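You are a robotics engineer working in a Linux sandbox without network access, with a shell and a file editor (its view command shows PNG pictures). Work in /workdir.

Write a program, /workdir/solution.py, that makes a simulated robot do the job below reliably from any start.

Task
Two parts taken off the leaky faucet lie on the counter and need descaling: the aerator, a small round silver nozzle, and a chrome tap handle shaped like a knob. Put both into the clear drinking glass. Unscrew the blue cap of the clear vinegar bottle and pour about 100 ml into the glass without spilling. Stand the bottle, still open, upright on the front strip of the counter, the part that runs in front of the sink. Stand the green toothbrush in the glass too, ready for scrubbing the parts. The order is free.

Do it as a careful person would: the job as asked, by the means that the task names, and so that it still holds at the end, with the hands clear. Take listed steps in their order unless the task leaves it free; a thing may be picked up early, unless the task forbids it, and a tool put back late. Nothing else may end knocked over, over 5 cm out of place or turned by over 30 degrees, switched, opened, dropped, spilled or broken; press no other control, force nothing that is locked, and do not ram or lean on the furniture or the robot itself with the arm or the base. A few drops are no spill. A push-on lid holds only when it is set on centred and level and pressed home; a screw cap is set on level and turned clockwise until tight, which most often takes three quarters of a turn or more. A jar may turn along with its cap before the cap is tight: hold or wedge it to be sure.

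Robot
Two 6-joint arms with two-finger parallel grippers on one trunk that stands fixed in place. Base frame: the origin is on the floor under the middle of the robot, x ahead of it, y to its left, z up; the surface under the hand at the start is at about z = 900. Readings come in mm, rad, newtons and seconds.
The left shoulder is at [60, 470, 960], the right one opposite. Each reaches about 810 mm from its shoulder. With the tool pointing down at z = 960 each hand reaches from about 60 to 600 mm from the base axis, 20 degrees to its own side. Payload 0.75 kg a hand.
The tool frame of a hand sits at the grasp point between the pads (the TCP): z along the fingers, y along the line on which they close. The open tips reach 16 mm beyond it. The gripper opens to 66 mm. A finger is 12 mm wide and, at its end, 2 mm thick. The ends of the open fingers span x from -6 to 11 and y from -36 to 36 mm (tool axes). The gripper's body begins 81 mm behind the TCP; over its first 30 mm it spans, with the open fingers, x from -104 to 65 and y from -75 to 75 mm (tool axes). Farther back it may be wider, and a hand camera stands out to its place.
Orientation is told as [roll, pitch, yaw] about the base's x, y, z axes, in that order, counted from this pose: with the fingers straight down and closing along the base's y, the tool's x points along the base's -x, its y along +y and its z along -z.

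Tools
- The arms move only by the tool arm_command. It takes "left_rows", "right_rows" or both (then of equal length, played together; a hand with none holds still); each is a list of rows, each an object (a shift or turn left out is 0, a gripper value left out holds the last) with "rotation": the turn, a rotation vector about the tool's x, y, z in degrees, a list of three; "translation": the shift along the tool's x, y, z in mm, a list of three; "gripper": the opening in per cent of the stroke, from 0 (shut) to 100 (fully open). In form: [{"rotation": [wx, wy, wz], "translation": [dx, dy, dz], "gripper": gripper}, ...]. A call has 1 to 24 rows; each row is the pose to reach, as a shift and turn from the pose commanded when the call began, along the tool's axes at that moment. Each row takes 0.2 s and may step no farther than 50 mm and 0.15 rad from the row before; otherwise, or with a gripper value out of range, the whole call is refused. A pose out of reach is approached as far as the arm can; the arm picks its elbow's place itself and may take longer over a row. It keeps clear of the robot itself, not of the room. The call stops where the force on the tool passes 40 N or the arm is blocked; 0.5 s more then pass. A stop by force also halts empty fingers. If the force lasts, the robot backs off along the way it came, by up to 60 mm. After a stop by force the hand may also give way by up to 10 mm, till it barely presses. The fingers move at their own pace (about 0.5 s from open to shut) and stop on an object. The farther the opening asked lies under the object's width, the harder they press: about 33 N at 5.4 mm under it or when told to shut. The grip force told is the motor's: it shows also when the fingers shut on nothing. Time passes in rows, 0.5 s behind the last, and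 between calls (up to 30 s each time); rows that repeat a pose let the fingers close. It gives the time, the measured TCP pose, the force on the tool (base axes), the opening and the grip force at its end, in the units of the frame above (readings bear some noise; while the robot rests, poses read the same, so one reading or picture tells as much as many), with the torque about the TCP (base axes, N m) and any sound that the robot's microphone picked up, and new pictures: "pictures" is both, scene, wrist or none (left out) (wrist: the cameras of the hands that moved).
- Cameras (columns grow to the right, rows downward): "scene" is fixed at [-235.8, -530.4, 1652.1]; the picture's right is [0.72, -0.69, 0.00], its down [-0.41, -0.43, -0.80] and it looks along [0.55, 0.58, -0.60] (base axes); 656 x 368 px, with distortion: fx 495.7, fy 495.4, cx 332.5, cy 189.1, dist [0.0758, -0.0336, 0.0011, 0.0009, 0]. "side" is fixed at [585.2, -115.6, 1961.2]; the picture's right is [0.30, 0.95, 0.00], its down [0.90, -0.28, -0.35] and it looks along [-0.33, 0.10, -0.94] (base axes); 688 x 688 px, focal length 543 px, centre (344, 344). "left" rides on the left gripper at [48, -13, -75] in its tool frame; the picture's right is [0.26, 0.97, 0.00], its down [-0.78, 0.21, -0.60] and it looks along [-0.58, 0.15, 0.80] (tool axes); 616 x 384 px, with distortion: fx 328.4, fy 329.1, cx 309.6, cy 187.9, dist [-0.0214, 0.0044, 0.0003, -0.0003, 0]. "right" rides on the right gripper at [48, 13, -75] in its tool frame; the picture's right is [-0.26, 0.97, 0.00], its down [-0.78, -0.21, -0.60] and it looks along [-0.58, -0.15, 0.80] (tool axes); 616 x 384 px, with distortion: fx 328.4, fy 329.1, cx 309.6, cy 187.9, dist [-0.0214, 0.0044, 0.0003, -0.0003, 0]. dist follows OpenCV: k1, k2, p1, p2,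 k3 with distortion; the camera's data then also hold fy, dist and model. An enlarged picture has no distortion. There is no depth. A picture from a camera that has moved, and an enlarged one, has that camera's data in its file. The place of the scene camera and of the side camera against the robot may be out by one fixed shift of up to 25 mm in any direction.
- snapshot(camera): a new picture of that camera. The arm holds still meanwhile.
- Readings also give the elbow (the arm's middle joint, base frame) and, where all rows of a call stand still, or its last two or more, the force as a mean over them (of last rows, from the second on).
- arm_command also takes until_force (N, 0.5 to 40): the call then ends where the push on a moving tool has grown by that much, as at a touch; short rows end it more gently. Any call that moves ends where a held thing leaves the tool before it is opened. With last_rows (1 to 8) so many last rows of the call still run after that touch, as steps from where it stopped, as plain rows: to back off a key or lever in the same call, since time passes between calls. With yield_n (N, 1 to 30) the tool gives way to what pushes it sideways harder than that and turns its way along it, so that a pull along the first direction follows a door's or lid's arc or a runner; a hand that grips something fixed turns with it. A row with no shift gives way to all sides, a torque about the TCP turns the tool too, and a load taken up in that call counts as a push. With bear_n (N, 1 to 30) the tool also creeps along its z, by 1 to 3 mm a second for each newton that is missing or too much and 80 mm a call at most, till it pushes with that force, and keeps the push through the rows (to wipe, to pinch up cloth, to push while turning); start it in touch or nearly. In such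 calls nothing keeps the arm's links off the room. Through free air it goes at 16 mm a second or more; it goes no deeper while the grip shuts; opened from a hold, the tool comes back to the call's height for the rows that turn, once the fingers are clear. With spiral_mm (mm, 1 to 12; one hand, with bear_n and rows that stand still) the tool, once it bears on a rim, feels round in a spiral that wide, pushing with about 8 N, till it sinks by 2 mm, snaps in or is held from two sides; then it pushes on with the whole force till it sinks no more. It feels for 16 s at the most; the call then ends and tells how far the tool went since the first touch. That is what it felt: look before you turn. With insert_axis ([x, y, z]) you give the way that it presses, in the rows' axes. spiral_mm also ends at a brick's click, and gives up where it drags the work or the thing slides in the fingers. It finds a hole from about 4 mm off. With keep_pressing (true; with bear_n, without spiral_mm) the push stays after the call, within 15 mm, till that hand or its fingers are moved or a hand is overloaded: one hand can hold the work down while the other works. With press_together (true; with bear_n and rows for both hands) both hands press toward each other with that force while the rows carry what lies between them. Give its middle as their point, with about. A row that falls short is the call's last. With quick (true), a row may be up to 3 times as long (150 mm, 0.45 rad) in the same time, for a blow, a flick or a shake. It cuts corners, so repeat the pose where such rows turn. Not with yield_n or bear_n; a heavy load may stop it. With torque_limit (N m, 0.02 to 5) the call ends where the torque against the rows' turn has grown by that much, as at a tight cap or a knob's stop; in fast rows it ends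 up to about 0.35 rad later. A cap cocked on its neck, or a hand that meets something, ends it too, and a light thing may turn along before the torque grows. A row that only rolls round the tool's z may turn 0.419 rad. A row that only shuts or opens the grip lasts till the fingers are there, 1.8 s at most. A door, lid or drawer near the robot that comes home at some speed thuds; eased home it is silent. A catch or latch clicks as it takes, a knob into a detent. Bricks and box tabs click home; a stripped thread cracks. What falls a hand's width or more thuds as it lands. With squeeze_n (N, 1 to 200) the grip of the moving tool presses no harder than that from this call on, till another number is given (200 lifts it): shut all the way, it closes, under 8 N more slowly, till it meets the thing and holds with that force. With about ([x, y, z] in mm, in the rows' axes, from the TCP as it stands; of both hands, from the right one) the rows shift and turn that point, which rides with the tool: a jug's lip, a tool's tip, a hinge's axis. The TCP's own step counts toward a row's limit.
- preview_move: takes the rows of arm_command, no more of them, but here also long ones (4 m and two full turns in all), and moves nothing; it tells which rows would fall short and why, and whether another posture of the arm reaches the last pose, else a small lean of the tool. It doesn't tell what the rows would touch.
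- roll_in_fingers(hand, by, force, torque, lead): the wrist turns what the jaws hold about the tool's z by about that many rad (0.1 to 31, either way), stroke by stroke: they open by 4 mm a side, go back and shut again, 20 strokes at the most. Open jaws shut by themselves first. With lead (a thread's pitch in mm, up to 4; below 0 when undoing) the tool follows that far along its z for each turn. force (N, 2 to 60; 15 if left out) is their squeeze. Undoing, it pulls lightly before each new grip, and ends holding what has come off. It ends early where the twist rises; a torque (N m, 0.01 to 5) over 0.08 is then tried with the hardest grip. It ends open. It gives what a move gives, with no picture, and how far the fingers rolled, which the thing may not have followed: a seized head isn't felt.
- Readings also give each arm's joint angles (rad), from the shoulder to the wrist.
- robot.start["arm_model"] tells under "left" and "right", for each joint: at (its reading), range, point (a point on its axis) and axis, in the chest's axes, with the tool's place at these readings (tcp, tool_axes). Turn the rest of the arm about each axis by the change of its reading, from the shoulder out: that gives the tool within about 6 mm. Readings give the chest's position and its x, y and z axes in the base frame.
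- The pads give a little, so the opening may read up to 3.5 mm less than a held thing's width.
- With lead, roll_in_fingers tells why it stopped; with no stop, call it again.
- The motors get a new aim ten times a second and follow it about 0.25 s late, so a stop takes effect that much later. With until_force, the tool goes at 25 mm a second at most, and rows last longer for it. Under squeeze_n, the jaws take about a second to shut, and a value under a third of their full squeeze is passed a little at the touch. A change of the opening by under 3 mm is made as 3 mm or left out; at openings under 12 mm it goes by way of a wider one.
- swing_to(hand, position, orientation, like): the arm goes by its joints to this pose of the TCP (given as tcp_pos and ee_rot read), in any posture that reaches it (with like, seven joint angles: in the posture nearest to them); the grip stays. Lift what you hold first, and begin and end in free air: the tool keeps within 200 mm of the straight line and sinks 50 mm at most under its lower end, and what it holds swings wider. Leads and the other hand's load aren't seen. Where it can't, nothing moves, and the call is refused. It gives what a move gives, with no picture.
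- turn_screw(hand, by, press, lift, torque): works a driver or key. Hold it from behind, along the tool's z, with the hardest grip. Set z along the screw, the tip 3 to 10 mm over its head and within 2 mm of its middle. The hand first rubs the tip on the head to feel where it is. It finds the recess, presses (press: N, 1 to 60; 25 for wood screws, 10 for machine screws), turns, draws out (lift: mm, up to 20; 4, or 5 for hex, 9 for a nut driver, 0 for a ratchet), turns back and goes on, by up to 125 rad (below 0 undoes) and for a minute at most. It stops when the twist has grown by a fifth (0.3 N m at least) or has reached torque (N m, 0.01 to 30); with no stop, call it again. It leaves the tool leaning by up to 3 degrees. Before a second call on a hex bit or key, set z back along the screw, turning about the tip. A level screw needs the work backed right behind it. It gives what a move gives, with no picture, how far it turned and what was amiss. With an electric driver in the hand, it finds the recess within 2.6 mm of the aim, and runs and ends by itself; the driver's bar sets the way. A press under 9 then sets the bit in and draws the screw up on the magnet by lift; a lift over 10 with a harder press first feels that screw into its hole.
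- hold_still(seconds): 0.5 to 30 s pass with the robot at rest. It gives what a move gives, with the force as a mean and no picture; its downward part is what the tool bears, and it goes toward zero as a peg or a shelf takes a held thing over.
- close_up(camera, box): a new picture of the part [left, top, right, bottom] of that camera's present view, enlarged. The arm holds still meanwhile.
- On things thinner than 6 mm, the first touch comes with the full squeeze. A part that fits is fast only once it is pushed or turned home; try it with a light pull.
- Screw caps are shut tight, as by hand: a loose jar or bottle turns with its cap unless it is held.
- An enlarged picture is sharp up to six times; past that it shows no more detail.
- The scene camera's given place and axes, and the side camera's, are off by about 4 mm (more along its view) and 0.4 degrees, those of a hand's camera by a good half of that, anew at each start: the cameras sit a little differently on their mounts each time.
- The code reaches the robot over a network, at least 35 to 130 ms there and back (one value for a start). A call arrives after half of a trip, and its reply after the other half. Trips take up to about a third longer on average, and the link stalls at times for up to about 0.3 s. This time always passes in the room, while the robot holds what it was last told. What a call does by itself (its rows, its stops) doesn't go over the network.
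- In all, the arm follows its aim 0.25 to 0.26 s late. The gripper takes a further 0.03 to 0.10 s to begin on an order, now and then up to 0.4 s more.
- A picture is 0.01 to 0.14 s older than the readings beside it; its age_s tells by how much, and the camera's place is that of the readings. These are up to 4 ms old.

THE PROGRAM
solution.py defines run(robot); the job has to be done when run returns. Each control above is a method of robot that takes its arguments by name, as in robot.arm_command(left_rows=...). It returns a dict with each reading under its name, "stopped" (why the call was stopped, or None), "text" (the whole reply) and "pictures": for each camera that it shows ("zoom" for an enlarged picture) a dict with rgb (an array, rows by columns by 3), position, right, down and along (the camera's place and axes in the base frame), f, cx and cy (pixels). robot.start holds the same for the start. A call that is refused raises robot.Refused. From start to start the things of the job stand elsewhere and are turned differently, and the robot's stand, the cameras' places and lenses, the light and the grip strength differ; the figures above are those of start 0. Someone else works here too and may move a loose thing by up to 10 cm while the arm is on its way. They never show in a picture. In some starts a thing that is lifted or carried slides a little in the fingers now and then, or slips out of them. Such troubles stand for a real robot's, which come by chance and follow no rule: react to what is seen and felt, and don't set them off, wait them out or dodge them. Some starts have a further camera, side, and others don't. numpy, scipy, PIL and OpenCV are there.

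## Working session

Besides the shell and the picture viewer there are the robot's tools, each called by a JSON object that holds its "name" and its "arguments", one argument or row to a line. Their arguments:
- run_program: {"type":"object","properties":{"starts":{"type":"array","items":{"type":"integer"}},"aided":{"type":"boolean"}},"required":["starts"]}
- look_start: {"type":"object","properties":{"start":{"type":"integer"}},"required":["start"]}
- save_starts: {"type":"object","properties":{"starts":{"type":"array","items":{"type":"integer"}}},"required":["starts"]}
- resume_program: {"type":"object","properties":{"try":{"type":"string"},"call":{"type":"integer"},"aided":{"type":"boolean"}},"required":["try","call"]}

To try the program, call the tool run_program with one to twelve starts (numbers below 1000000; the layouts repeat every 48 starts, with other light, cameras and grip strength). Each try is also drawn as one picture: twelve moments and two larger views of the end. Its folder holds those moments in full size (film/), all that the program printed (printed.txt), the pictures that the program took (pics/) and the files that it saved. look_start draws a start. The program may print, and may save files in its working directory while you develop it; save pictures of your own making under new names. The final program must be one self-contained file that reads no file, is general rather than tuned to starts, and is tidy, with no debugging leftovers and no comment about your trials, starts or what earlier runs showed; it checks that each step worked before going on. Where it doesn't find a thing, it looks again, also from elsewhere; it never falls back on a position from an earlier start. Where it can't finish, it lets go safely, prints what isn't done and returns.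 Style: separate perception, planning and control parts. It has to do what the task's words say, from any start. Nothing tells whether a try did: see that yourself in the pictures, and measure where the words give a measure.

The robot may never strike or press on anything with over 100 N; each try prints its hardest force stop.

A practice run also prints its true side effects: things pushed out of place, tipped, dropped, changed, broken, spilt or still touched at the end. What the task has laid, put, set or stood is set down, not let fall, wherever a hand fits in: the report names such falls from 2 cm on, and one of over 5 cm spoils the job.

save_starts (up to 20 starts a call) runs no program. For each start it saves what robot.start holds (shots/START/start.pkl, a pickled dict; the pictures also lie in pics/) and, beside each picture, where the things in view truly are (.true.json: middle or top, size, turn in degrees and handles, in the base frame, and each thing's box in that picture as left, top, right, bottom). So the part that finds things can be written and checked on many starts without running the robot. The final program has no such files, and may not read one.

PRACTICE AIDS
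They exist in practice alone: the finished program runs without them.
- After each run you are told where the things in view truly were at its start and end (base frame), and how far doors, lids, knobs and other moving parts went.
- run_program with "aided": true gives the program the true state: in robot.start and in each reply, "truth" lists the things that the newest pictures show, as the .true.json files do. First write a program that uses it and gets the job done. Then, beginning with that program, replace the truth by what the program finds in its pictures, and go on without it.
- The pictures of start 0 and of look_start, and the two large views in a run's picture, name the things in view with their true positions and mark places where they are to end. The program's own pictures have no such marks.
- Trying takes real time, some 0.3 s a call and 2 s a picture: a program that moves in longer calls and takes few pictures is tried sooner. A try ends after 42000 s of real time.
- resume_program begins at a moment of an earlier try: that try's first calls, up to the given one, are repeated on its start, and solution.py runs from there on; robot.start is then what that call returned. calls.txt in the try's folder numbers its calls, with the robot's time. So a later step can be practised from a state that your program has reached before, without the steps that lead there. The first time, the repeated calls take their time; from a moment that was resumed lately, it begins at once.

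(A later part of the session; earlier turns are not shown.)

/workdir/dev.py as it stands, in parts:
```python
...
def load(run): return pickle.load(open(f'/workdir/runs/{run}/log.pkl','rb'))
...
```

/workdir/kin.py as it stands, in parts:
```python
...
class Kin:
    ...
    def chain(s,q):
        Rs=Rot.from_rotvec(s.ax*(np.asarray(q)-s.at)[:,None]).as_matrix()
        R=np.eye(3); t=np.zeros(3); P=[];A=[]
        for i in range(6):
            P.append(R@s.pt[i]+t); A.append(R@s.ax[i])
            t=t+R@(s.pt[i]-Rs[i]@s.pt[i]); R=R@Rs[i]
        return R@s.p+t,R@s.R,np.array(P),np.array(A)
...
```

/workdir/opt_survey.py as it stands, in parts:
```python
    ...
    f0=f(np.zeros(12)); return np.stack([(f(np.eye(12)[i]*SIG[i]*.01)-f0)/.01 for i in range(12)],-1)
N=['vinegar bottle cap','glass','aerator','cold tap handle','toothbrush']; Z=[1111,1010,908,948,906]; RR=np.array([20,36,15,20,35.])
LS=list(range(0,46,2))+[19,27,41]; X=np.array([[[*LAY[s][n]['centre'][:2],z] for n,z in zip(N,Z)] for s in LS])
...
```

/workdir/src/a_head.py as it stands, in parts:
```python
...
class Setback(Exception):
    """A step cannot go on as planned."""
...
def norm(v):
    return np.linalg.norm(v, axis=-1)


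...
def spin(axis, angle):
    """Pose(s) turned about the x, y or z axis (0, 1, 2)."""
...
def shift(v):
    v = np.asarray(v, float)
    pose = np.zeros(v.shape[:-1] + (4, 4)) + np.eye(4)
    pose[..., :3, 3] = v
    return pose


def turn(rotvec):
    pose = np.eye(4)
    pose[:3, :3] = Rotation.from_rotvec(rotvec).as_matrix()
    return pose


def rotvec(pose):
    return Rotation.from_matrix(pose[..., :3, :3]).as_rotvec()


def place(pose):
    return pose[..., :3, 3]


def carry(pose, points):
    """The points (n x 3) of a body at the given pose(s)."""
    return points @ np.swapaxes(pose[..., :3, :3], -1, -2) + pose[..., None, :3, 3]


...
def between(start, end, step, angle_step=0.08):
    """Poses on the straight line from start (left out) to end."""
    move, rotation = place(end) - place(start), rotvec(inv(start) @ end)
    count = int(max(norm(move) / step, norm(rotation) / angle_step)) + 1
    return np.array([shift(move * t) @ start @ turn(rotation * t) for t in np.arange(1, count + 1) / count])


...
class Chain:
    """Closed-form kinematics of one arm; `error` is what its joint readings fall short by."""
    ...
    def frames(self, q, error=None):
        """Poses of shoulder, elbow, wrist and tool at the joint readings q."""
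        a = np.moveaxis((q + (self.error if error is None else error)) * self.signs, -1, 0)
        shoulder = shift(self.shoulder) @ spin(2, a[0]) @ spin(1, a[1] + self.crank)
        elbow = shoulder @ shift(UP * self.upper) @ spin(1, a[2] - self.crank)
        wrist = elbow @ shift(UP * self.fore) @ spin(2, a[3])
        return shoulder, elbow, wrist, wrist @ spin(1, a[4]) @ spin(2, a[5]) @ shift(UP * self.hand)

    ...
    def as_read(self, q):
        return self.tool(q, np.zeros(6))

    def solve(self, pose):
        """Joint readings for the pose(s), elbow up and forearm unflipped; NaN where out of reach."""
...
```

```bash
cd /workdir && cat exp2.py && cat cal.py && cat lm.py && cat fit0.py
```

```text
from dev3 import *; from fit0 import fit_cap
def take(g,L,deep=14):
    b=g.T('vinegar bottle'); top=b*[1,1,0]+[0,0,1121]; az=L.az(b); Rg=toolR(az,np.pi/2); z=Rg[:,2]
    L.swing(top-z*110+[0,0,60],Rg); L.line(top-z*60+[0,0,-35],step=15)
    say(fit_cap(L.zoom(top-[0,0,10],45),top),top)
    L.line(top+z*deep+[0,0,-35],step=15); L.line(top+z*deep+[0,0,-101],step=6); tr(g,L)
    L.grip(0,3); tr(g,L); L.load=0.38
    L.line(L.gp+[0,0,30],step=10); tr(g,L); return Rg,az
def station(g,L,R,Rg,az,lean=15):
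    p=np.array([220,-115,1045.]); a=R.az(p); l=np.radians(lean); n=np.array([-np.cos(a)*np.sin(l),-np.sin(a)*np.sin(l),np.cos(l)]); M=align(UP,n)
    R1=M@toolR(L.az(p),np.pi/2)
    L.line(np.array([235,60,1050.]),toolR(L.az([235,60]),np.pi/2)); L.line(p+R1[:,2]*14,R1); tr(g,L)
    pl,Rl=L.pose(); n=-Rl[:,0]; top=pl-Rl[:,2]*14+n*101; Rc=align(-UP,-n)@toolR(R.az(top),0); say('top',top,n)
    R.grip(50); R.swing(top+n*55,Rc)
    for h in(25,):
        R.line(top+n*h,Rc,step=10)
        o=fit_cap(R.zoom(top-n*5,40),top,n,tilt=.02,dbg=f'cap{len(g.log)}.png'); say('cap',o,o[0]-top); top=o[0]
    R.roll(2.4); R.line(top+n*2,step=6); g.snap('right'); tr(g,R,'vinegar bottle cap')
    return top,n
def strokes(g,L,R,top,n):
    for i in range(3):
        R.grip(0,2); tr(g,R,'vinegar bottle cap')
        for j in range(4):
            r=R.roll(-1.2,rise=.6); tr(g,R,'vinegar bottle cap'); tr(g,L)
        R.line(R.gp+n*6,step=2); tr(g,R,'vinegar bottle cap'); tr(g,L); g.snap('right')
        break
def quick(g,L,R,top,n):
    R.grip(0,2); R.roll(-5.0,rise=2.5,step=.135); R.line(R.gp+n*30,step=5)
def capdown(g,L,R,spot):
    p=np.array([*spot,900+16+3.]); Rr=toolR(R.az(p),0); R.line(R.gp+[0,-60,10]); R.swing(p+[0,0,150],Rr); R.line(p+[0,0,12]); R.line(p,step=3); tr(g,R,'vinegar bottle cap')
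    R.grip(50,2); R.line(p+[0,0,60]); tr(g,R,'vinegar bottle cap')
def pourpose(L,G,tilt,sg,lipin=14,liph=22,deep=12):
    # bottle frame in tool: axis -x, mouth 98 from the TCP
    az=L.az(G)
    for i in range(8):
        R=toolR(az,np.pi/2,sg*tilt); n=-R[:,0]; e=-toolR(az,np.pi/2,sg*np.pi/2)[:,0]
        low=unit(e*np.cos(tilt)-UP*np.sin(tilt)); k=np.clip((np.radians(62)-tilt)/np.radians(62),0,1)
        lip=np.array([G[0],G[1],1010+liph+k*120])-e*(lipin+k*60); p=lip-low*12.5-n*98+R[:,2]*deep; az=L.az(p)
    return p,R
def pour(g,L,R,sg,tilts):
    G=g.T('glass'); c=np.array([G[0],G[1],955.]); a=R.az(G)+.15; v=np.array([np.cos(a),np.sin(a),0])
    cam=c-v*270+[0,0,75]; R.grip(66)
    p,Rr=pourpose(L,G,0,sg); L.line(np.array([240,-30,1070.]),toolR(L.az([240,-30]),np.pi/2)); L.line(np.array([300,100,1100.]),toolR(L.az([300,100]),np.pi/2)); L.line(p+[0,0,40],Rr); t0=0
    sc=g.log[0]['pictures']; R.line(R.gp+[0,0,100]); R.look(cam,c)
    for t in tilts:
        q=L.q(); path=[]
        for tt in np.linspace(t0,t,int(abs(t-t0)/5)+2)[1:]:
            q,e=L.k.ik(*pourpose(L,G,np.radians(tt),sg),q); path.append(q)
        L.follow(path); t0=t; say('tilt',t)
        if t<60 and t>0: continue
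        R.zoom(c+[0,0,20],90,f'r{t}'); r=g.call('hold_still',seconds=2); say(r.get('sound')); R.zoom(c+[0,0,20],90,f'rr{t}')
        if t%4==0: g.zoom('scene',boxat(sc['scene'],c+[0,0,40],130),f's{t}'); g.snap('left',f'l{t}'); tr(g,L)
def pour2(g,L,R,sg,tilts):
    G=g.T('glass'); c=np.array([G[0],G[1],955.]); a=R.az(G)+.15; v=np.array([np.cos(a),np.sin(a),0])
    cam=c-v*300+[0,0,50]; R.grip(66)
    p,Rr=pourpose(L,G,0,sg); L.line(np.array([240,-30,1070.]),toolR(L.az([240,-30]),np.pi/2)); L.line(np.array([300,100,1100.]),toolR(L.az([300,100]),np.pi/2)); L.line(p+[0,0,40],Rr); t0=0
    R.line(R.gp+[0,0,100]); R.look(cam+[0,0,60],c+[0,0,60]); R.line(R.gp-[0,0,60]); R.zoom(c+[0,0,80],90,'b0')
    for t,n in tilts:
        q=L.q(); path=[]
        for tt in np.linspace(t0,t,int(abs(t-t0)/5)+2)[1:]:
            q,e=L.k.ik(*pourpose(L,G,np.radians(tt),sg),q); path.append(q)
        L.follow(path); t0=t; say('tilt',t)
        for i in range(n):
            if i: g.call('hold_still',seconds=1)
            R.zoom(c+[0,0,0],62,f'p{t}_{i}'); g.log[-1]['tilt']=np.degrees(np.arccos(-L.pose()[1][2,0]))
    R.zoom(c+[0,0,80],90,'b1'); R.line(R.gp+[0,0,120])
def setdown(g,L,spot):
    Rg=toolR(L.az(spot),np.pi/2); p=np.array([*spot,1020.])+Rg[:,2]*15; L.line(p+[0,0,35],Rg); L.line(p+[0,0,8],step=6); tr(g,L)
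    for i in range(5): L.line(L.gp-[0,0,3]); tr(g,L)
    L.load=0; L.grip(66,3); tr(g,L); L.line(L.pose()[0]+[0,0,66],Rg,step=6); tr(g,L); L.line(L.gp-Rg[:,2]*90); L.line(L.gp+[0,0,100]); tr(g,L)
def part(g,A,name,zt,shift,depth,op):
    c=g.T(name); yaw=np.radians(g.truth[name]['yaw']); az=A.az(c); G=g.T('glass')
    roll=0 if name=='aerator' else (az-yaw+np.pi/2)%np.pi-np.pi/2
    Rr=toolR(az,0,roll); p=np.array([c[0],c[1],zt]); A.grip(50); A.swing(p+[0,0,160],Rr); A.line(p+[0,0,45]); pic=A.zoom(c,45,'hover')
    if name!='aerator': p[:2]=c[:2]-4*np.array([np.cos(yaw),np.sin(yaw)])*0
    A.line(p,step=8); A.grip(0,2); tr(g,A,name); A.line(p+[0,0,150]); tr(g,A,name); g.snap(A.h,'held')
    az=A.az(G); Rr=toolR(az,np.radians(19),roll); e=Rr[:,0]*[1,1,0]; top=np.array([G[0],G[1],1010.])+unit(e)*shift
    A.swing(top+[0,0,75],Rr); A.zoom(top,60,'over'); A.line(top+[0,0,16-depth],toolR(az,np.radians(8),roll),step=8); tr(g,A,name); g.snap(A.h,'inside')
    A.grip(A.width()+op,3); tr(g,A,name); A.line(top+[0,0,75],Rr,step=10); A.zoom(top-[0,0,60],45,'after'); tr(g,A,name)
def brush(g,A):
    t=g.truth['toothbrush']; c=np.array(t['centre']); yaw=np.radians(t['yaw']); d=np.array([np.cos(yaw),np.sin(yaw),0]); p=c-50*d; p[2]=918; az=A.az(p)
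    roll=(az-yaw+np.pi/2)%np.pi-np.pi/2; Rr=toolR(az,0,roll); A.swing(p+[0,0,260],Rr); A.grip(40); A.line(p+[0,0,90]); A.zoom(c,130,'tb'); A.line(p+[0,0,30]); A.line(p,step=6); A.grip(0,2); tr(g,A,'toothbrush')
    A.line(p+[0,0,280]); tr(g,A,'toothbrush'); g.snap(A.h,'held'); G=g.T('glass'); sg=np.sign(d@Rr[:,0]); say('head along',sg)
    Rg=toolR(A.az(G),np.pi/2,0 if sg>0 else 2.9); top=np.array([G[0],G[1],1010.]); A.swing(top+[0,0,190]-Rg[:,2]*120,Rg); tr(g,A,'toothbrush'); g.snap(A.h,'held')
    K=g.T('cold tap handle'); say('knob',K,'aer',g.T('aerator')); e=-unit((K-G)*[1,1,0]); tip=top+e*19
    A.line(tip+[0,0,165],Rg); g.snap(A.h,'held'); tr(g,A,'toothbrush')
    for z in(120,90,75,65,55): A.line(tip+[0,0,z],step=6); tr(g,A,'toothbrush'); say(g.T('cold tap handle'),g.T('glass'))
    A.grip(40,3); tr(g,A,'toothbrush'); A.line(A.gp-Rg[:,2]*80); g.call('hold_still',seconds=2); tr(g,A,'toothbrush'); g.zoom('scene',boxat(ST['pictures']['scene'],top,130),'end')
from dev import *; from scipy.optimize import least_squares
D=pickle.load(open('lm.pkl','rb')); st=pickle.load(open('shots/0/start.pkl','rb'))
def Gq(k,q):
    p,R,P,A=k.chain(q); lever=lambda c:np.cross(c-P,[0,0,-9.81e-3])*A@np.ones(3)
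    return lever((P[1]+P[2])/2)*[0,.8,0,0,0,0]+lever((P[2]+P[4])/2)*[0,.8,.8,0,0,0]+lever(P[4]+R[:,2]*100)*[0,.9,.9,.9,.9,0]
def moved(pic,k,q,q2,cam):
    p,R=k.fk(q); p2,R2=k.fk(q2); M=R2@rv(cam[:3])@R.T; o=dict(pic); o['position']=p2+R2@(R.T@(pic['position']-p)+cam[3:])
    for n in('right','down','along'): o[n]=M@pic[n]
    return o
np.set_printoptions(precision=2)
for s in D:
  for h in('left','right'):
    k=Kin(st,h); d=[e for e in D[s] if e['h']==h and e['m']]
    for e in d: e['G']=Gq(k,e['q'])
    def res(x,mode):
        r=[]
        for e in d:
            dq=x[:6]+(x[12:18]*e['G'] if mode>0 else 0)+(x[18:24]*np.tanh(e['G']*20) if mode>1 else 0)
            pic=moved(e['pic'],k,e['q'],e['q']+np.radians(dq),np.r_[np.radians(x[6:9]),x[9:12]])
            for X,u in e['m'].values(): r+=list(proj(pic,X)-u)
        return np.r_[r,x[:6]/5,x[6:9]/.3,x[9:12]/2,x[12:]/2]
    print(s,h,len(d),sum(len(e['m']) for e in d),'raw',np.median(abs(res(np.zeros(24),0)[:-24])).round(1))
    for mode in(0,1,2):
        r=least_squares(res,np.zeros(24),args=(mode,),loss='soft_l1',f_scale=1); x=r.x
        print('   ',mode,'med %.2f p90 %.2f'%(np.median(abs(r.fun[:-24])),np.percentile(abs(r.fun[:-24]),90)),'off',x[:6],'cam',x[6:12],*(('G',x[13:17]) if mode else ()),*(('sgn',x[19:23]) if mode>1 else ()))
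# landmark extraction for the error-model study
from dev import *; import cv2; from scipy import ndimage as ndi
def rect(pic,c,half,res):
    g=np.arange(-half,half+res/2,res); X,Y=np.meshgrid(g,g,indexing='ij'); P=np.c_[X.ravel()+c[0],Y.ravel()+c[1],np.full(X.size,c[2])]
    u=proj(pic,P).reshape(*X.shape,2).astype(np.float32); H,W=pic['rgb'].shape[:2]
    d=P-pic['position']; z=d@pic['along']; ok=((z>20)&(np.linalg.norm(d,axis=1)<2.2*z)).reshape(X.shape)&(u[...,0]>0)&(u[...,0]<W-1)&(u[...,1]>0)&(u[...,1]<H-1)
    return cv2.remap(pic['rgb'].astype(np.float32),u[...,0],u[...,1],cv2.INTER_LINEAR),ok,g
def ringk(r,w,res):
    n=int((r+3*w+4)/res); g=np.arange(-n,n+1)*res; d=np.hypot(*np.meshgrid(g,g)); return np.exp(-.5*((d-r)/w)**2)
def blobs(m):
    lab,k=ndi.label(m); return [(lab==i+1) for i in range(k)]
def marks(pic,T,gate):
    out={}; f=pic['rgb'].astype(np.float32); gray=f.mean(2); H,W=gray.shape
    def near(m,X,area):
        z=(X-pic['position'])@pic['along']
        if z<60: return
        u=proj(pic,X); s=pic['f']/z; lab,k=ndi.label(m); best=None
        for i,sl in enumerate(ndi.find_objects(lab)):
            mm=lab[sl]==i+1; a=mm.sum()/s/s
            if not area[0]<a<area[1] or sl[0].start==0 or sl[1].start==0 or sl[0].stop==H or sl[1].stop==W: continue
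            big=ndi.binary_dilation(lab==i+1,iterations=3)&(lab!=i+1)
            if (gray[big]<55).mean()>.03: continue
            c=np.argwhere(mm).mean(0)[::-1]+[sl[1].start,sl[0].start]; d=np.linalg.norm(c-u)
            if d<gate and(best is None or d<best[0]): best=(d,c)
        return None if best is None else best[1]
    B=(f[...,2]-f[...,0])/(f[...,2]+f[...,0]+20); G=(f[...,1]-(f[...,0]+f[...,2])/2)/(f.sum(2)/3+20)
    X=T['vinegar bottle cap']+[0,0,-2.5]; c=near(ndi.binary_fill_holes(B>.2),X,(700,1700))
    if c is not None: out['cap']=(X,c)
    bg=cv2.morphologyEx(gray,cv2.MORPH_CLOSE,np.ones((41,41)))
    X=T['aerator']; c=near(ndi.binary_fill_holes(gray<.8*bg),X,(330,900))
    if c is not None: out['aer']=(X,c)
    X=T['glass']*[1,1,0]+[0,0,1010]
    if (X-pic['position'])@pic['along']>60:
        dark=np.clip((cv2.morphologyEx(gray,cv2.MORPH_CLOSE,np.ones((7,7)))-gray)/(bg+10),0,.3); p2=dict(pic); p2['rgb']=dark
        im,ok,g=rect(p2,X,100,1.); best=(0,)
        for r in np.arange(31,39,.7):
            k=ringk(r,1,1.); s=cv2.filter2D(im*ok,-1,k/k.sum()); i=np.unravel_index(s.argmax(),s.shape)
            if s[i]>best[0]: best=(s[i],i,s,r)
        if best[0]>.17:
            i=best[1]; s=best[2]; w=np.clip(s-.85*s[i],0,None); c=np.array(ndi.center_of_mass(w))-100; u=proj(pic,X+[*c,0])
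            if np.linalg.norm(u-proj(pic,X))<gate: out['rim']=(X,u)
    return out
if __name__=='__main__':
    D={}
    for s in(0,5,6,16):
        L=load(f'008_start{s}'); T={t['name']:np.array(t['centre']) for t in L[0]['truth'] if 'centre' in t}; D[s]=[]
        for e in L[1:]:
            for h,pic in e['pictures'].items():
                m=marks(pic,T,50); D[s].append(dict(h=h,q=np.array(e[h+'_joint angles'])[J],p=np.array(e[h+'_tcp_pos']),R=rpy2R(e[h+'_ee_rot']),pic={k:v for k,v in pic.items() if k!='rgb'},m=m))
        print(s,{k:sum(k in d['m'] for d in D[s]) for k in('cap','aer','rim')})
    pickle.dump(D,open('lm.pkl','wb'))
from dev import *
import cv2
from scipy.optimize import least_squares
from scipy import ndimage as ndi
def blue(rgb):
    f=rgb.astype(np.float32); return (f[...,2]-f[...,0])/(f[...,2]+f[...,0]+20)
def frame(n):
    n=unit(n); a=unit(np.cross(n,[1,0.3,0.1])); return a,np.cross(n,a),n
ANG=np.arange(72)*2*np.pi/72; DIRS=np.c_[np.cos(ANG),np.sin(ANG)]
def hull(pic,c,n,rings):
    a,b,n=frame(n); t=np.arange(180)*np.pi/90; o=np.cos(t)[:,None]*a+np.sin(t)[:,None]*b
    U=np.vstack([proj(pic,c+h*n+r*o) for r,h in rings]); return U
def fit_cap(pic,c0,n0=(0,0,1),rings=((15,0),(16,-1),(16,-20.5)),tilt=0.06,dbg=None):
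    B=cv2.GaussianBlur(blue(pic['rgb']),(0,0),1); lab,k=ndi.label(B>.14); u0=proj(pic,c0); R=16*pic['f']/((c0-pic['position'])@pic['along'])
    best=None
    for i,sl in enumerate(ndi.find_objects(lab)):
        m=lab==i+1
        if m.sum()>R*R*.8:
            cen=np.argwhere(m).mean(0)[::-1]; d=np.linalg.norm(cen-u0)
            if best is None or d<best[0]: best=(d,cen)
    if best is None: return None
    n0=unit(n0); mid=c0-8*n0; c=pic['position']+ray(pic,best[1])[0]*((mid-pic['position'])@pic['along'])+8*n0
    a,b,_=frame(n0); x=np.r_[c,0,0]
    for reach in(.45,.25,.1,.05):
        U=hull(pic,x[:3],n0+x[3]*a+x[4]*b,rings); H=cv2.convexHull(U.astype(np.float32))[:,0]; H=np.vstack([H,H[:1]])
        L=np.r_[0,np.cumsum(np.linalg.norm(np.diff(H,axis=0),axis=1))]; s=np.linspace(0,L[-1],121)[:-1]
        at=lambda s:np.c_[np.interp(s%L[-1],L,H[:,0]),np.interp(s%L[-1],L,H[:,1])]
        P=at(s); T=at(s+1)-at(s-1); N=np.c_[T[:,1],-T[:,0]]; N/=np.linalg.norm(N,axis=1)[:,None]; N*=np.sign(((P-P.mean(0))*N).sum(1))[:,None]
        t=np.linspace(-1,1,41)*max(4,reach*R); S=P[:,None]+t[None,:,None]*N[:,None]
        pr=cv2.remap(B,S[...,0].astype(np.float32),S[...,1].astype(np.float32),cv2.INTER_LINEAR,borderMode=cv2.BORDER_REPLICATE)
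        g=-ndi.gaussian_filter1d(pr,1.5,axis=1,order=1); j=g.argmax(1); ok=(pr.max(1)-pr.min(1)>.2)&(j>0)&(j<40)
        Q=(P+t[j][:,None]*N)[ok]; N=N[ok]
        f=lambda x:np.r_[((hull(pic,x[:3],n0+x[3]*a+x[4]*b,rings)@N.T).max(0)-(Q*N).sum(1))/max(1,R*.01),x[3:]/tilt*3]
        r=least_squares(f,x,loss='cauchy',f_scale=max(1,reach*10),diff_step=None,x_scale=[1,1,1,.02,.02],max_nfev=15); x=r.x
    if dbg is not None:
        im=bgr(pic); cv2.polylines(im,[cv2.convexHull(hull(pic,x[:3],n0+x[3]*a+x[4]*b,rings).astype(np.int32))],True,(0,0,255)); cv2.imwrite(dbg,im)
    return x[:3],unit(n0+x[3]*a+x[4]*b),(abs(r.fun[:-2])<1.5).sum()/120
def wristpic(g,A):
    p0=g.log[0]['pictures'].get(A.h) or None
    st=pickle.load(open('/workdir/shots/0/start.pkl','rb')); p0=st['pictures'][A.h]; R0_=rpy2R(st[A.h+'_ee_rot']); t0=np.array(st[A.h+'_tcp_pos'])
    p,R=A.pose(); M=R@R0_.T; pic=dict(p0); pic['position']=p+M@(p0['position']-t0)
    for k in('right','down','along'): pic[k]=M@p0[k]
    return pic
```

```bash
cd /workdir && python3 -c "
import pickle,numpy as np
L=pickle.load(open('layouts.pkl','rb'))
print(type(L),len(L))
for s in L:
    print(s,[n for n in ['vinegar bottle cap','vinegar bottle','glass','aerator','cold tap handle','toothbrush'] if n not in L[s]],end='; ')
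print(); print(L[0])
print(set(n for s in L for n in L[s]))
"; cat kin.py
```

```text
<class 'dict'> 48
0 []; 1 []; 2 []; 3 []; 4 ['vinegar bottle cap']; 5 []; 6 []; 7 []; 8 []; 9 []; 10 []; 11 ['vinegar bottle cap']; 12 ['vinegar bottle cap']; 13 []; 14 ['vinegar bottle cap']; 15 []; 16 []; 17 []; 18 ['vinegar bottle cap']; 19 []; 20 ['vinegar bottle cap']; 21 []; 22 ['vinegar bottle cap']; 23 []; 24 []; 25 []; 26 []; 27 []; 28 []; 29 []; 30 []; 31 []; 32 []; 33 ['vinegar bottle cap']; 34 []; 35 []; 36 ['vinegar bottle cap']; 37 []; 38 []; 39 []; 40 []; 41 ['vinegar bottle cap']; 42 []; 43 []; 44 ['vinegar bottle cap']; 45 []; 46 []; 47 []; 
{'aerator': {'name': 'aerator', 'centre': [295.0, -256.0, 905.0], 'size': [25.0, 25.0, 10.0], 'yaw': 157.0, 'tilt': 0, 'foot_top_z': [900.0, 910.0]}, 'glass': {'name': 'glass', 'centre': [434.0, -65.0, 955.0], 'size': [72.0, 70.0, 110.0], 'yaw': -43.0, 'tilt': 0, 'foot_top_z': [900.0, 1010.0]}, 'cold tap handle': {'name': 'cold tap handle', 'centre': [427.0, -187.0, 924.0], 'size': [46.0, 38.0, 48.0], 'yaw': 129.0, 'tilt': 0, 'foot_top_z': [900.0, 948.0]}, 'vinegar bottle': {'name': 'vinegar bottle', 'centre': [413.0, 64.0, 1009.0], 'size': [66.0, 66.0, 218.0], 'yaw': -51.0, 'tilt': 0, 'foot_top_z': [900.0, 1118.0]}, 'counter front strip': {'name': 'counter front strip', 'top': [385.0, -100.0, 900.0], 'size': [2000.0, 260.0], 'yaw': -90.0}, 'toothbrush': {'name': 'toothbrush', 'centre': [345.0, 217.0, 908.0], 'size': [190.0, 15.0, 17.0], 'yaw': 114.0, 'tilt': 0, 'foot_top_z': [900.0, 917.0], 'handles': [[361.0, 182.0, 904.0]], 'box': [-5, -10, 113, 30]}, 'scrubbing brush': {'name': 'scrubbing brush', 'centre': [560.0, 388.0, 942.0], 'size': [163.0, 63.0, 84.0], 'yaw': -87.0, 'tilt': 0, 'foot_top_z': [900.0, 984.0], 'handles': [[559.0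, 398.0, 975.0]], 'box': [147, 190, 277, 265]}, 'vinegar bottle cap': {'name': 'vinegar bottle cap', 'centre': [413.0, 64.0, 1113.0], 'size': [32.0, 32.0, 16.0], 'yaw': -51.0, 'tilt': 0, 'foot_top_z': [1105.0, 1121.0]}}
{'aerator', 'glass', 'counter front strip', 'scrubbing brush', 'vinegar bottle', 'cold tap handle', 'vinegar bottle cap', 'toothbrush'}
import numpy as np
from scipy.spatial.transform import Rotation as Rot
R0=np.diag([-1.,1,-1])
def rv(v): return Rot.from_rotvec(v).as_matrix()
def tov(R): return Rot.from_matrix(R).as_rotvec()
def rpy2R(a): return Rot.from_euler('xyz',a).as_matrix()@R0
def R2rpy(R):
    import warnings
    with warnings.catch_warnings():
        warnings.simplefilter('ignore')
        return Rot.from_matrix(R@R0).as_euler('xyz')
def unit(v): v=np.asarray(v,float); return v/np.linalg.norm(v)
def toolR(az,tilt,roll=0):
    "tool leaning by tilt from straight down toward azimuth az, then rolled about its z"
    return rv([0,0,az])@rv([0,-tilt,0])@R0@rv([0,0,roll])
J=[0,1,3,4,5,6]
class Kin:
    def __init__(s,start,side):
        m=start['arm_model'][side]; c=np.array(start['chest position'])
        s.at=np.array(m['at'])[J]; s.rng=np.array(m['range'])[J]
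        s.pt=np.array(m['point'])[J]+c; s.ax=np.array([unit(a) for a in np.array(m['axis'])[J]])
        s.p=np.array(m['tcp'])+c; s.R=Rot.from_matrix(np.array(m['tool_axes']).T).as_matrix()
        s.sh=s.pt[1]
    def chain(s,q):
        Rs=Rot.from_rotvec(s.ax*(np.asarray(q)-s.at)[:,None]).as_matrix()
        R=np.eye(3); t=np.zeros(3); P=[];A=[]
        for i in range(6):
            P.append(R@s.pt[i]+t); A.append(R@s.ax[i])
            t=t+R@(s.pt[i]-Rs[i]@s.pt[i]); R=R@Rs[i]
        return R@s.p+t,R@s.R,np.array(P),np.array(A)
    def fk(s,q): return s.chain(q)[:2]
    def ik(s,p,R,q0,it=60):
        q=np.array(q0,float)
        for k in range(it):
            pp,RR,P,A=s.chain(q)
            e=np.r_[p-pp,200*tov(R@RR.T)]
            if np.linalg.norm(e)<0.05: break
            Jm=np.vstack([np.cross(A,pp-P).T,200*A.T])
            dq=Jm.T@np.linalg.solve(Jm@Jm.T+25*np.eye(6),e)
            q=np.clip(q+dq*min(1,0.4/np.abs(dq).max()),s.rng[:,0],s.rng[:,1])
        return q,np.linalg.norm(e)
```

View /workdir/start0/pics/000_side.png

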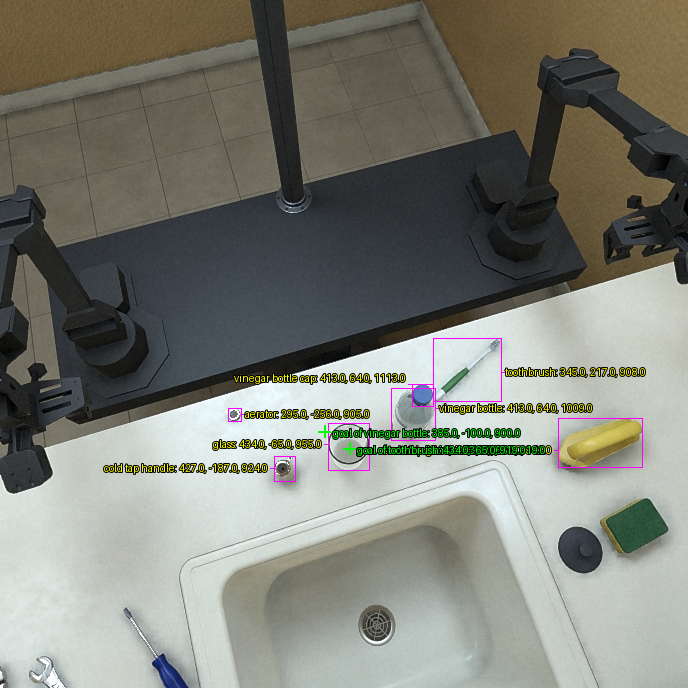

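View /workdir/start0/pics/000_scene.png

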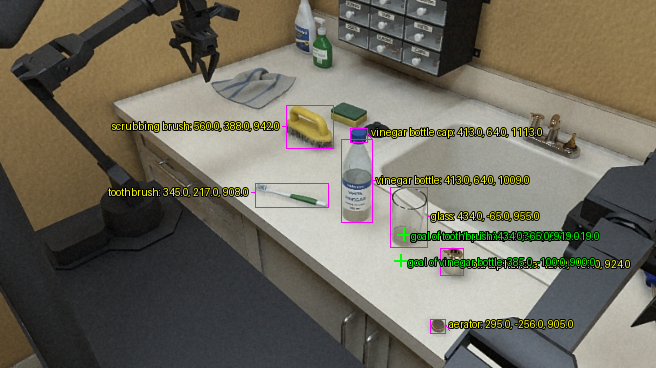

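```bash
cd /workdir && sed -i "s/N=\['vinegar bottle cap'/N=['vinegar bottle'/" opt_survey.py && export OMP_NUM_THREADS=1 OPENBLAS_NUM_THREADS=1 && (timeout 550 python3 opt_survey.py 0 > o0.txt 2>&1 & timeout 550 python3 opt_survey.py 1 > o1.txt 2>&1; wait; cat o0.txt o1.txt)
```

```text
err [[0.94 0.85 0.91 0.39 0.41 0.33]
 [0.72 0.78 0.94 0.31 0.4  0.28]
 [0.7  0.72 0.96 0.29 0.31 0.47]
 [0.81 0.73 0.82 0.21 0.22 0.56]
 [0.71 0.64 0.78 0.2  0.22 0.54]
 [0.88 0.76 0.69 0.17 0.19 0.57]] worst 2.5728655029866845 cover [  0   1  12  52 120 115 142  83 100  39]
5 2.7434864874104385
[55, -5, 50, -10, 60, -150] [ 335. -130. 1426.]
[55, -10, 70, -35, 110, -70] [ 311. -299. 1248.]
[25, 15, 60, 60, 75, 100] [ 443. -107. 1232.]
[70, -15, 55, -5, 70, 140] [ 199. -137. 1427.]
[15, -30, 65, 25, 80, 145] [ 270. -328. 1421.]
err [[0.79 0.6  0.79 0.38 0.4  0.27]
 [0.77 0.64 0.8  0.29 0.4  0.25]
 [0.68 0.52 0.84 0.27 0.31 0.45]
 [0.66 0.53 0.68 0.18 0.22 0.53]
 [0.63 0.52 0.61 0.18 0.22 0.52]
 [0.75 0.64 0.54 0.14 0.19 0.55]] worst 2.122066881632632 cover [ 0  0  3 76 78 76 68 77 65 65 95 55  6]
6 1.8803222748246344
[75, 0, 85, -65, 55, -155] [ 327.  -46. 1227.]
[60, -20, 55, -35, 80, -115] [ 297. -286. 1444.]
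[55, -15, 60, -55, 110, -95] [ 312. -378. 1353.]
[0, -5, 65, 55, 85, 135] [ 425. -307. 1324.]
[70, -15, 55, -5, 70, 140] [ 199. -137. 1427.]
[25, -35, 60, 0, 90, 155] [ 227. -392. 1427.]
err [[0.58 0.52 0.67 0.38 0.37 0.21]
 [0.49 0.54 0.68 0.29 0.38 0.19]
 [0.5  0.48 0.74 0.27 0.27 0.42]
 [0.56 0.52 0.6  0.18 0.18 0.51]
 [0.49 0.49 0.54 0.17 0.18 0.5 ]
 [0.6  0.62 0.45 0.12 0.14 0.53]] worst 2.2312732919697913 cover [ 0  0  4 54 94 44 78 73 74 56 58 44 51 32  2]
7 1.4362917569525522
[75, 0, 85, -65, 55, -155] [ 327.  -46. 1227.]
[50, -5, 50, -5, 70, -135] [ 346. -154. 1392.]
[55, -10, 70, -35, 110, -70] [ 311. -299. 1248.]
[15, -20, 100, 65, 70, 85] [ 335. -220. 1248.]
[-10, -5, 65, 50, 85, 130] [ 453. -384. 1312.]
[70, -15, 55, -5, 70, 140] [ 199. -137. 1427.]
[70, -15, 55, -5, 70, 140] [ 199. -137. 1427.]
err [[0.77 0.8  0.91 0.39 0.41 0.31]
 [0.69 0.77 0.96 0.31 0.4  0.26]
 [0.68 0.71 0.99 0.29 0.3  0.45]
 [0.75 0.71 0.81 0.22 0.22 0.54]
 [0.7  0.67 0.75 0.22 0.21 0.53]
 [0.79 0.72 0.67 0.16 0.19 0.56]] worst 2.05755561701876 cover [  0   3  21  79 138 121 110  77 101  14]
5 2.6843364803357357
[85, -15, 50, -65, 105, -120] [ 251. -297. 1422.]
[35, 5, 65, 45, 55, 100] [ 415.  -80. 1287.]
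[70, -10, 50, 5, 75, 125] [ 174. -107. 1412.]
[-20, -20, 50, 45, 90, 125] [ 321. -414. 1451.]
[10, -20, 85, 25, 75, 145] [ 387. -330. 1252.]
err [[0.74 0.67 0.71 0.38 0.37 0.29]
 [0.7  0.67 0.75 0.3  0.37 0.26]
 [0.62 0.62 0.85 0.28 0.28 0.45]
 [0.72 0.64 0.72 0.2  0.2  0.54]
 [0.66 0.58 0.68 0.2  0.2  0.52]
 [0.78 0.72 0.54 0.16 0.16 0.55]] worst 1.7721294957952476 cover [  0   0   9  39 143  72  94  72  76  79  32  22  26]
6 1.9659799580864519
[15, -20, 50, 35, 95, -155] [ 258. -299. 1426.]
[65, -15, 65, -55, 95, -115] [ 322. -294. 1359.]
[70, -10, 50, 5, 75, 125] [ 174. -107. 1412.]
[50, -25, 65, 20, 70, 125] [ 203. -200. 1426.]
[15, 5, 75, 65, 60, 130] [ 495. -191. 1251.]
[-20, -20, 60, 35, 95, 145] [ 343. -452. 1374.]
err [[0.63 0.55 0.68 0.38 0.37 0.22]
 [0.53 0.48 0.68 0.29 0.37 0.19]
 [0.56 0.49 0.75 0.27 0.28 0.43]
 [0.62 0.54 0.63 0.18 0.19 0.52]
 [0.55 0.49 0.59 0.18 0.19 0.51]
 [0.69 0.64 0.51 0.13 0.15 0.53]] worst 1.6574186879866657 cover [  0   0   5  54  68  89  95 129  58  55  45  47  19]
7 1.5120804343205003
[65, -15, 65, -55, 95, -115] [ 322. -294. 1359.]
[0, -30, 105, 65, 65, 80] [ 353. -306. 1275.]
[70, -10, 50, 5, 75, 125] [ 174. -107. 1412.]
[10, -15, 60, 70, 55, 135] [ 341. -264. 1519.]
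[10, 15, 50, 70, 80, 145] [ 488. -207. 1315.]
[45, -40, 80, -5, 80, 150] [ 226. -328. 1358.]
[60, 5, 70, 0, 45, 150] [ 334.    5. 1231.]
```

```bash
cd /workdir && cat > src/b_view.py <<'EOF'


# ======================================================================================
# Perception
# ======================================================================================

def disc(radius):
    return cv2.getStructuringElement(cv2.MORPH_ELLIPSE, (2 * int(radius) + 1,) * 2)


def blur(image, sigma):
    return cv2.GaussianBlur(image, (0, 0), sigma)


class Camera:
    """A hand camera; `skew` is the turn and shift by which it sits off its given mount."""

    def __init__(self, chain, picture, q):
        self.chain = chain
        self.skew = np.zeros(6)
        self.white = np.full(3, 180.0)      # the counter's colour as this camera sees it
        self.lens = Lens(self, picture, q)

    def pose(self, q, mount=None, errors=None):
        errors = np.r_[self.chain.error, self.skew] if errors is None else errors
        mount = self.lens.mount if mount is None else mount
        return self.chain.tool(q, errors[:6]) @ shift(errors[9:]) @ turn(errors[6:9]) @ mount


class Lens:
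    """How a picture maps points in the camera's axes to pixels, and where it sits on the tool."""

    def __init__(self, camera, picture, q):
        given = shift(picture["position"])
        given[:3, :3] = np.c_[picture["right"], picture["down"], picture["along"]]
        self.mount = inv(camera.chain.as_read(q)) @ given
        self.focal = np.array([picture["f"], picture.get("fy", picture["f"])])
        self.centre = np.array([picture["cx"], picture["cy"]])
        self.dist = np.array(picture.get("dist", np.zeros(5)), float)
        self.size = np.array(picture["rgb"].shape[1::-1])

    def pixels(self, points):
        depth = np.maximum(points[..., 2], 0.3 * norm(points))
        x, y = points[..., 0] / depth, points[..., 1] / depth
        k1, k2, p1, p2, k3 = self.dist
        r = x * x + y * y
        bulge = 1 + r * (k1 + r * (k2 + r * k3))
        bent = [x * bulge + 2 * p1 * x * y + p2 * (r + 2 * x * x), y * bulge + p1 * (r + 2 * y * y) + 2 * p2 * x * y]
        return np.stack(bent, -1) * self.focal + self.centre

    def rays(self, pixels):
        flat = ((pixels - self.centre) / self.focal).reshape(-1, 1, 2)
        flat = cv2.undistortPoints(flat, np.eye(3), self.dist).reshape(np.shape(pixels))
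        return np.concatenate([flat, np.ones_like(flat[..., :1])], -1)


class View:
    """A picture with the pose that the present calibration gives it."""

    def __init__(self, camera, picture, q):
        self.camera, self.q, self.rgb = camera, q, picture["rgb"]
        self.lens = Lens(camera, picture, q)

    def pose(self, errors=None):
        return self.camera.pose(self.q, self.lens.mount, errors)

    @property
    def eye(self):
        return place(self.pose())

    def project(self, points, errors=None):
        pose = self.pose(errors)
        return self.lens.pixels((points - place(pose)) @ pose[:3, :3])

    def rays(self, pixels):
        return self.lens.rays(pixels) @ self.pose()[:3, :3].T

    def on_level(self, pixels, z):
        rays = self.rays(pixels)
        return self.eye + rays * ((z - self.eye[2]) / rays[..., 2:])

    def scale(self, point):
        """Pixels per mm at that point."""
        pose = self.pose()
        return self.lens.focal[0] / max((point - place(pose)) @ pose[:3, 2], 30)

    def sample(self, image, points):
        """The image's values at an array (rows x columns x 3) of points; 0 outside the picture."""
        return cv2.remap(image, self.project(points).astype(np.float32), None, cv2.INTER_LINEAR)
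EOF
cat > src/e_arm.py <<'EOF'


# ======================================================================================
# Control
# ======================================================================================

class Arm:
    """One arm with its gripper and camera. The aim leads the soft joints by their sag and friction."""

    def __init__(self, robot, hand):
        self.robot, self.hand = robot, hand
        self.chain = Chain(robot.start["arm_model"][hand], np.array(robot.start["chest position"]))
        self.side = np.sign(self.chain.shoulder[1])
        self.read(robot.start)
        self.aim = self.goal = self.q
        self.load = 0.0
        self.held = None
        self.camera = Camera(self.chain, robot.start["pictures"][hand], self.q)

    def read(self, reply):
        self.q = np.array(reply[self.hand + "_joint angles"])[JOINTS]
        self.width = reply[self.hand + "_grip_width"]
        self.clock = reply["clock"]

    @property
    def pose(self):
        return self.chain.tool(self.q)

    @property
    def miss(self):
        """Where the TCP is, seen from where it was sent."""
        return place(self.pose) - place(self.chain.tool(self.goal))

    def give(self, q):
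        """Sag and friction band of the joints at q."""
        shoulder, elbow, wrist, tool = self.chain.frames(q)
        pivots = np.array([place(frame) for frame in (shoulder, shoulder, elbow, wrist, wrist, wrist)])
        axes = np.array([UP, shoulder[:3, 1], elbow[:3, 1], wrist[:3, 2], wrist[:3, 1], tool[:3, 2]])
        masses = [((pivots[1] + pivots[2]) / 2, [0, 0.8, 0, 0, 0, 0]), ((pivots[2] + pivots[4]) / 2, [0, 0.8, 0.8, 0, 0, 0]),
                  ((pivots[4] + place(tool)) / 2, [0, 0.9, 0.9, 0.9, 0.9, 0]), (place(tool), self.load)]
        torque = self.chain.signs * sum((np.cross(centre - pivots, -9.81e-3 * UP) * axes).sum(1) * mass for centre, mass in masses)
        sag = np.array([0, 0.114, 0, 0, 0, 0]) + torque * [0, 0.169, 0.11, 0.455, 0.255, 0]
        friction = np.array([0.22, 0.527, 0, 0.25, 0.27, 0.25]) + abs(torque) * [0, 0.088, 0.11, 0, 0, 0]
        return deg(sag), deg(np.maximum(friction, 0.05))

    def lead(self, path):
        """The aims that make the joints follow the path."""
        q, aims = self.q, []
        sag, friction = self.give(q)
        play = np.clip((self.aim - q + sag) / friction, -1, 1)
        for following in path:
            play = np.clip(play + (following - q) / deg(0.1), -1, 1)
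            sag, friction = self.give(following)
            aims.append(following - sag + friction * play)
            q = following
        return aims

    def send(self, aims, opening=None, **options):
        steps, last = [], self.aim
        for aim in aims:
            step = inv(self.chain.as_read(last)) @ self.chain.as_read(aim)
            count = int(max(norm(place(step)) / 44, norm(rotvec(step)) / 0.14)) + 1
            steps += list(np.linspace(last, aim, count + 1)[1:])
            last = aim
        for first in range(0, len(steps), 24):
            batch = np.array(steps[first:first + 24])
            rows = [{"translation": place(pose).tolist(), "rotation": np.degrees(rotvec(pose)).tolist()}
                    for pose in inv(self.chain.as_read(self.aim)) @ self.chain.as_read(batch)]
            if opening is not None:
                rows = [dict(row, gripper=float(np.clip(100 * opening / OPEN, 0, 100))) for row in rows]
            self.finish(self.robot.arm_command(**{self.hand + "_rows": rows}, **options), batch[-1])

    def finish(self, reply, aim):
        self.read(reply)
        self.aim = aim
        if reply["stopped"]:
            self.aim = self.goal = self.q
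            raise Setback(f"the {self.hand} arm stopped: {reply['stopped']}")

    def follow(self, path, opening=None):
        """Run through the joint path, one row for each of its points."""
        if np.isnan(path).any():
            raise Setback(f"a pose is out of the {self.hand} arm's reach")
        self.goal = path[-1]
        self.send(self.lead(path), opening)

    def swing(self, q):
        """Go to q by the joints, which also works where the wrist passes through straight."""
        self.goal, aim = q, self.lead([q])[0]
        pose = self.chain.as_read(aim)
        with warnings.catch_warnings():
            warnings.simplefilter("ignore")
            angles = Rotation.from_matrix((pose @ spin(1, np.pi))[:3, :3]).as_euler("xyz")
        self.finish(self.robot.swing_to(hand=self.hand, position=place(pose).tolist(), orientation=angles.tolist(),
                                        like=np.insert(aim, 2, 0).tolist()), aim)

    def glide(self, pose, step=15.0):
        """Move the tool on a straight line to the pose."""
        self.follow(self.chain.solve(between(self.chain.tool(self.goal), pose, step)))

    def trim(self, tolerance=1.0):
        """Work off what the joints are still short of their goal."""
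        for _ in range(3):
            short = self.goal - self.q
            if norm(self.miss) < tolerance and abs(short).max() < deg(0.4):
                return
            sag, friction = self.give(self.goal)
            lead = self.aim - self.q + sag
            lead = np.where(np.sign(short) * lead > 0.8 * friction, lead, 0.8 * np.sign(short) * friction)
            self.send([np.where(abs(short) > deg([0.07, 0.07, 0.07, 0.2, 0.15, 0.2]), self.goal - sag + lead, self.aim)] * 2)

    def grip(self, opening, **options):
        self.send([self.aim] * 2, opening, **options)

    def wait(self, seconds):
        self.read(self.robot.hold_still(seconds=seconds))

    def look(self):
        return View(self.camera, self.robot.snapshot(camera=self.hand)["pictures"][self.hand], self.q)

    def zoom(self, point, half):
        """An enlarged picture of what lies within `half` mm of the point."""
        lens, local = self.camera.lens, carry(inv(self.camera.pose(self.q)), point[None])[0]
        middle, reach = lens.pixels(local), half * lens.focal[0] * norm(local) / local[2] ** 2
        box = np.clip([middle - reach, middle + reach], 0, lens.size)
        if local[2] < 30 or (box[1] - box[0]).min() < 20:
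            return self.look()
        return View(self.camera, self.robot.close_up(camera=self.hand, box=box.ravel().tolist())["pictures"]["zoom"], self.q)
EOF
cat > spy.py <<'EOF'
"""dev: logs every call of a run, and replays logged calls"""
import pickle,time,builtins,traceback,glob,os,numpy as np
np.set_printoptions(precision=1,suppress=True,linewidth=170)
def source(parts='*'):
    return ''.join(open(f).read() for f in sorted(glob.glob('/workdir/src/%s_*.py'%parts)))
def module(parts='*',extra=''):
    ns={'__name__':'sol'}; path='/tmp/sol_%d.py'%os.getpid(); open(path,'w').write(source(parts)+extra); exec(compile(open(path).read(),path,'exec'),ns); return ns
class End(BaseException): pass
class Spy:
    def __init__(s,robot,old=None,upto=0):
        s.robot=robot; s.old=old; s.upto=upto; s.start=old[0]['reply'] if old else robot.start; s.log=[dict(name='start',args={},reply=s.start)]
        s.Refused=robot.Refused if robot else type('Refused',(Exception,),{}); s.calls=0
    def __getattr__(s,name):
        def call(**k):
            n=len(s.log)
            if s.old and s.calls<s.upto:
                if n>=len(s.old): raise End()
                e=s.old[n]
                if e['name']!=name: print('replay differs at',n,e['name'],name); raise End()
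                r=e['reply']
            elif s.robot is None: raise End()
            else:
                try: r=getattr(s.robot,name)(**k)
                except s.Refused as err: r=str(err)
            s.log.append(dict(name=name,args=k,reply=r)); s.calls+=1
            if isinstance(r,str): raise s.Refused(r)
            return r
        return call
    def save(s): pickle.dump(s.log,open('log.pkl','wb'))
def load(run): return pickle.load(open(f'/workdir/runs/{run}/log.pkl','rb'))
EOF
cat > solution.py <<'EOF'
import sys; sys.path.insert(0,'/workdir')
from spy import *
globals().update(module())
SURVEY=deg([[25,-35,60,0,90,155],[0,-5,65,55,85,135],[70,-15,55,-5,70,140],[60,-10,70,0,80,0],[75,0,85,-65,55,-155],[55,-15,60,-55,110,-95],[60,-20,55,-35,80,-115],[15,-20,50,35,95,-155],[-20,-20,60,35,95,145]])
def run(robot):
    r=Spy(robot)
    try:
        arms=[Arm(r,h) for h in('left','right')]
        for a in arms:
            a.glide(shift(UP*90)@a.pose,40); a.follow(np.array([deg([0,-35,70,0,100,0])]))
        for a in arms:
            for q in SURVEY:
                a.follow(np.linspace(a.goal,q,12)[1:]); v=a.look(); print(a.hand,a.clock,a.miss,np.degrees(a.q-q))
    finally: r.save()
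EOF
python3 -c "
from spy import *
globals().update(module())
st=pickle.load(open('shots/0/start.pkl','rb'))
c=Chain(st['arm_model']['right'],np.array(st['chest position'])); print(c.signs, Chain(st['arm_model']['left'],np.array(st['chest position'])).signs)
S=deg([[0,-35,70,0,100,0],[25,-35,60,0,90,155],[0,-5,65,55,85,135],[70,-15,55,-5,70,140],[60,-10,70,0,80,0],[75,0,85,-65,55,-155],[55,-15,60,-55,110,-95],[60,-20,55,-35,80,-115],[15,-20,50,35,95,-155],[-20,-20,60,35,95,145]])
for a,b in zip(S,S[1:]):
    p=carry(c.tool(np.linspace(a,b,20)),np.array([(0,36,16),(0,-36,16),(-104,0,-90),(65,0,-70),(0,75,-81),(0,-75,-81)])); print(p.min((0,1)),p.max((0,1)))
for s in (23,27,40):
    st=pickle.load(open(f'shots/{s}/start.pkl','rb')); print(st['left_tcp_pos'],st['right_tcp_pos'])
"

```

```text
[1. 1. 1. 1. 1. 1.] [-1.  1.  1. -1.  1. -1.]
[ 120.  -545.  1333.1] [ 276.9 -359.  1510.4]
[ 120.  -483.1 1272.5] [ 462.8 -272.9 1510.4]
[ 109.6 -417.3 1272.5] [ 462.8 -120.3 1503.1]
[ 109.6 -267.5 1250.5] [ 296.4  -85.5 1503.1]
[ 166.5 -211.5 1170.7] [ 362.8  -20.  1398.5]
[ 204.  -404.4 1184.6] [ 386.1  -20.  1438.8]
[ 167.5 -404.4 1325.9] [ 349.1 -253.5 1519.9]
[ 133.9 -408.4 1384.5] [ 313.4 -253.5 1519.9]
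[ 131.3 -551.9 1344.1] [ 376.  -262.5 1539.7]
[280.8, 216.7, 1224.7] [300.8, -470.3, 1158.2]
[300.4, 469.8, 1158.4] [267.9, -231.4, 1225.6]
[269.8, 230.2, 1225.9] [300.3, -469.9, 1158.2]
```

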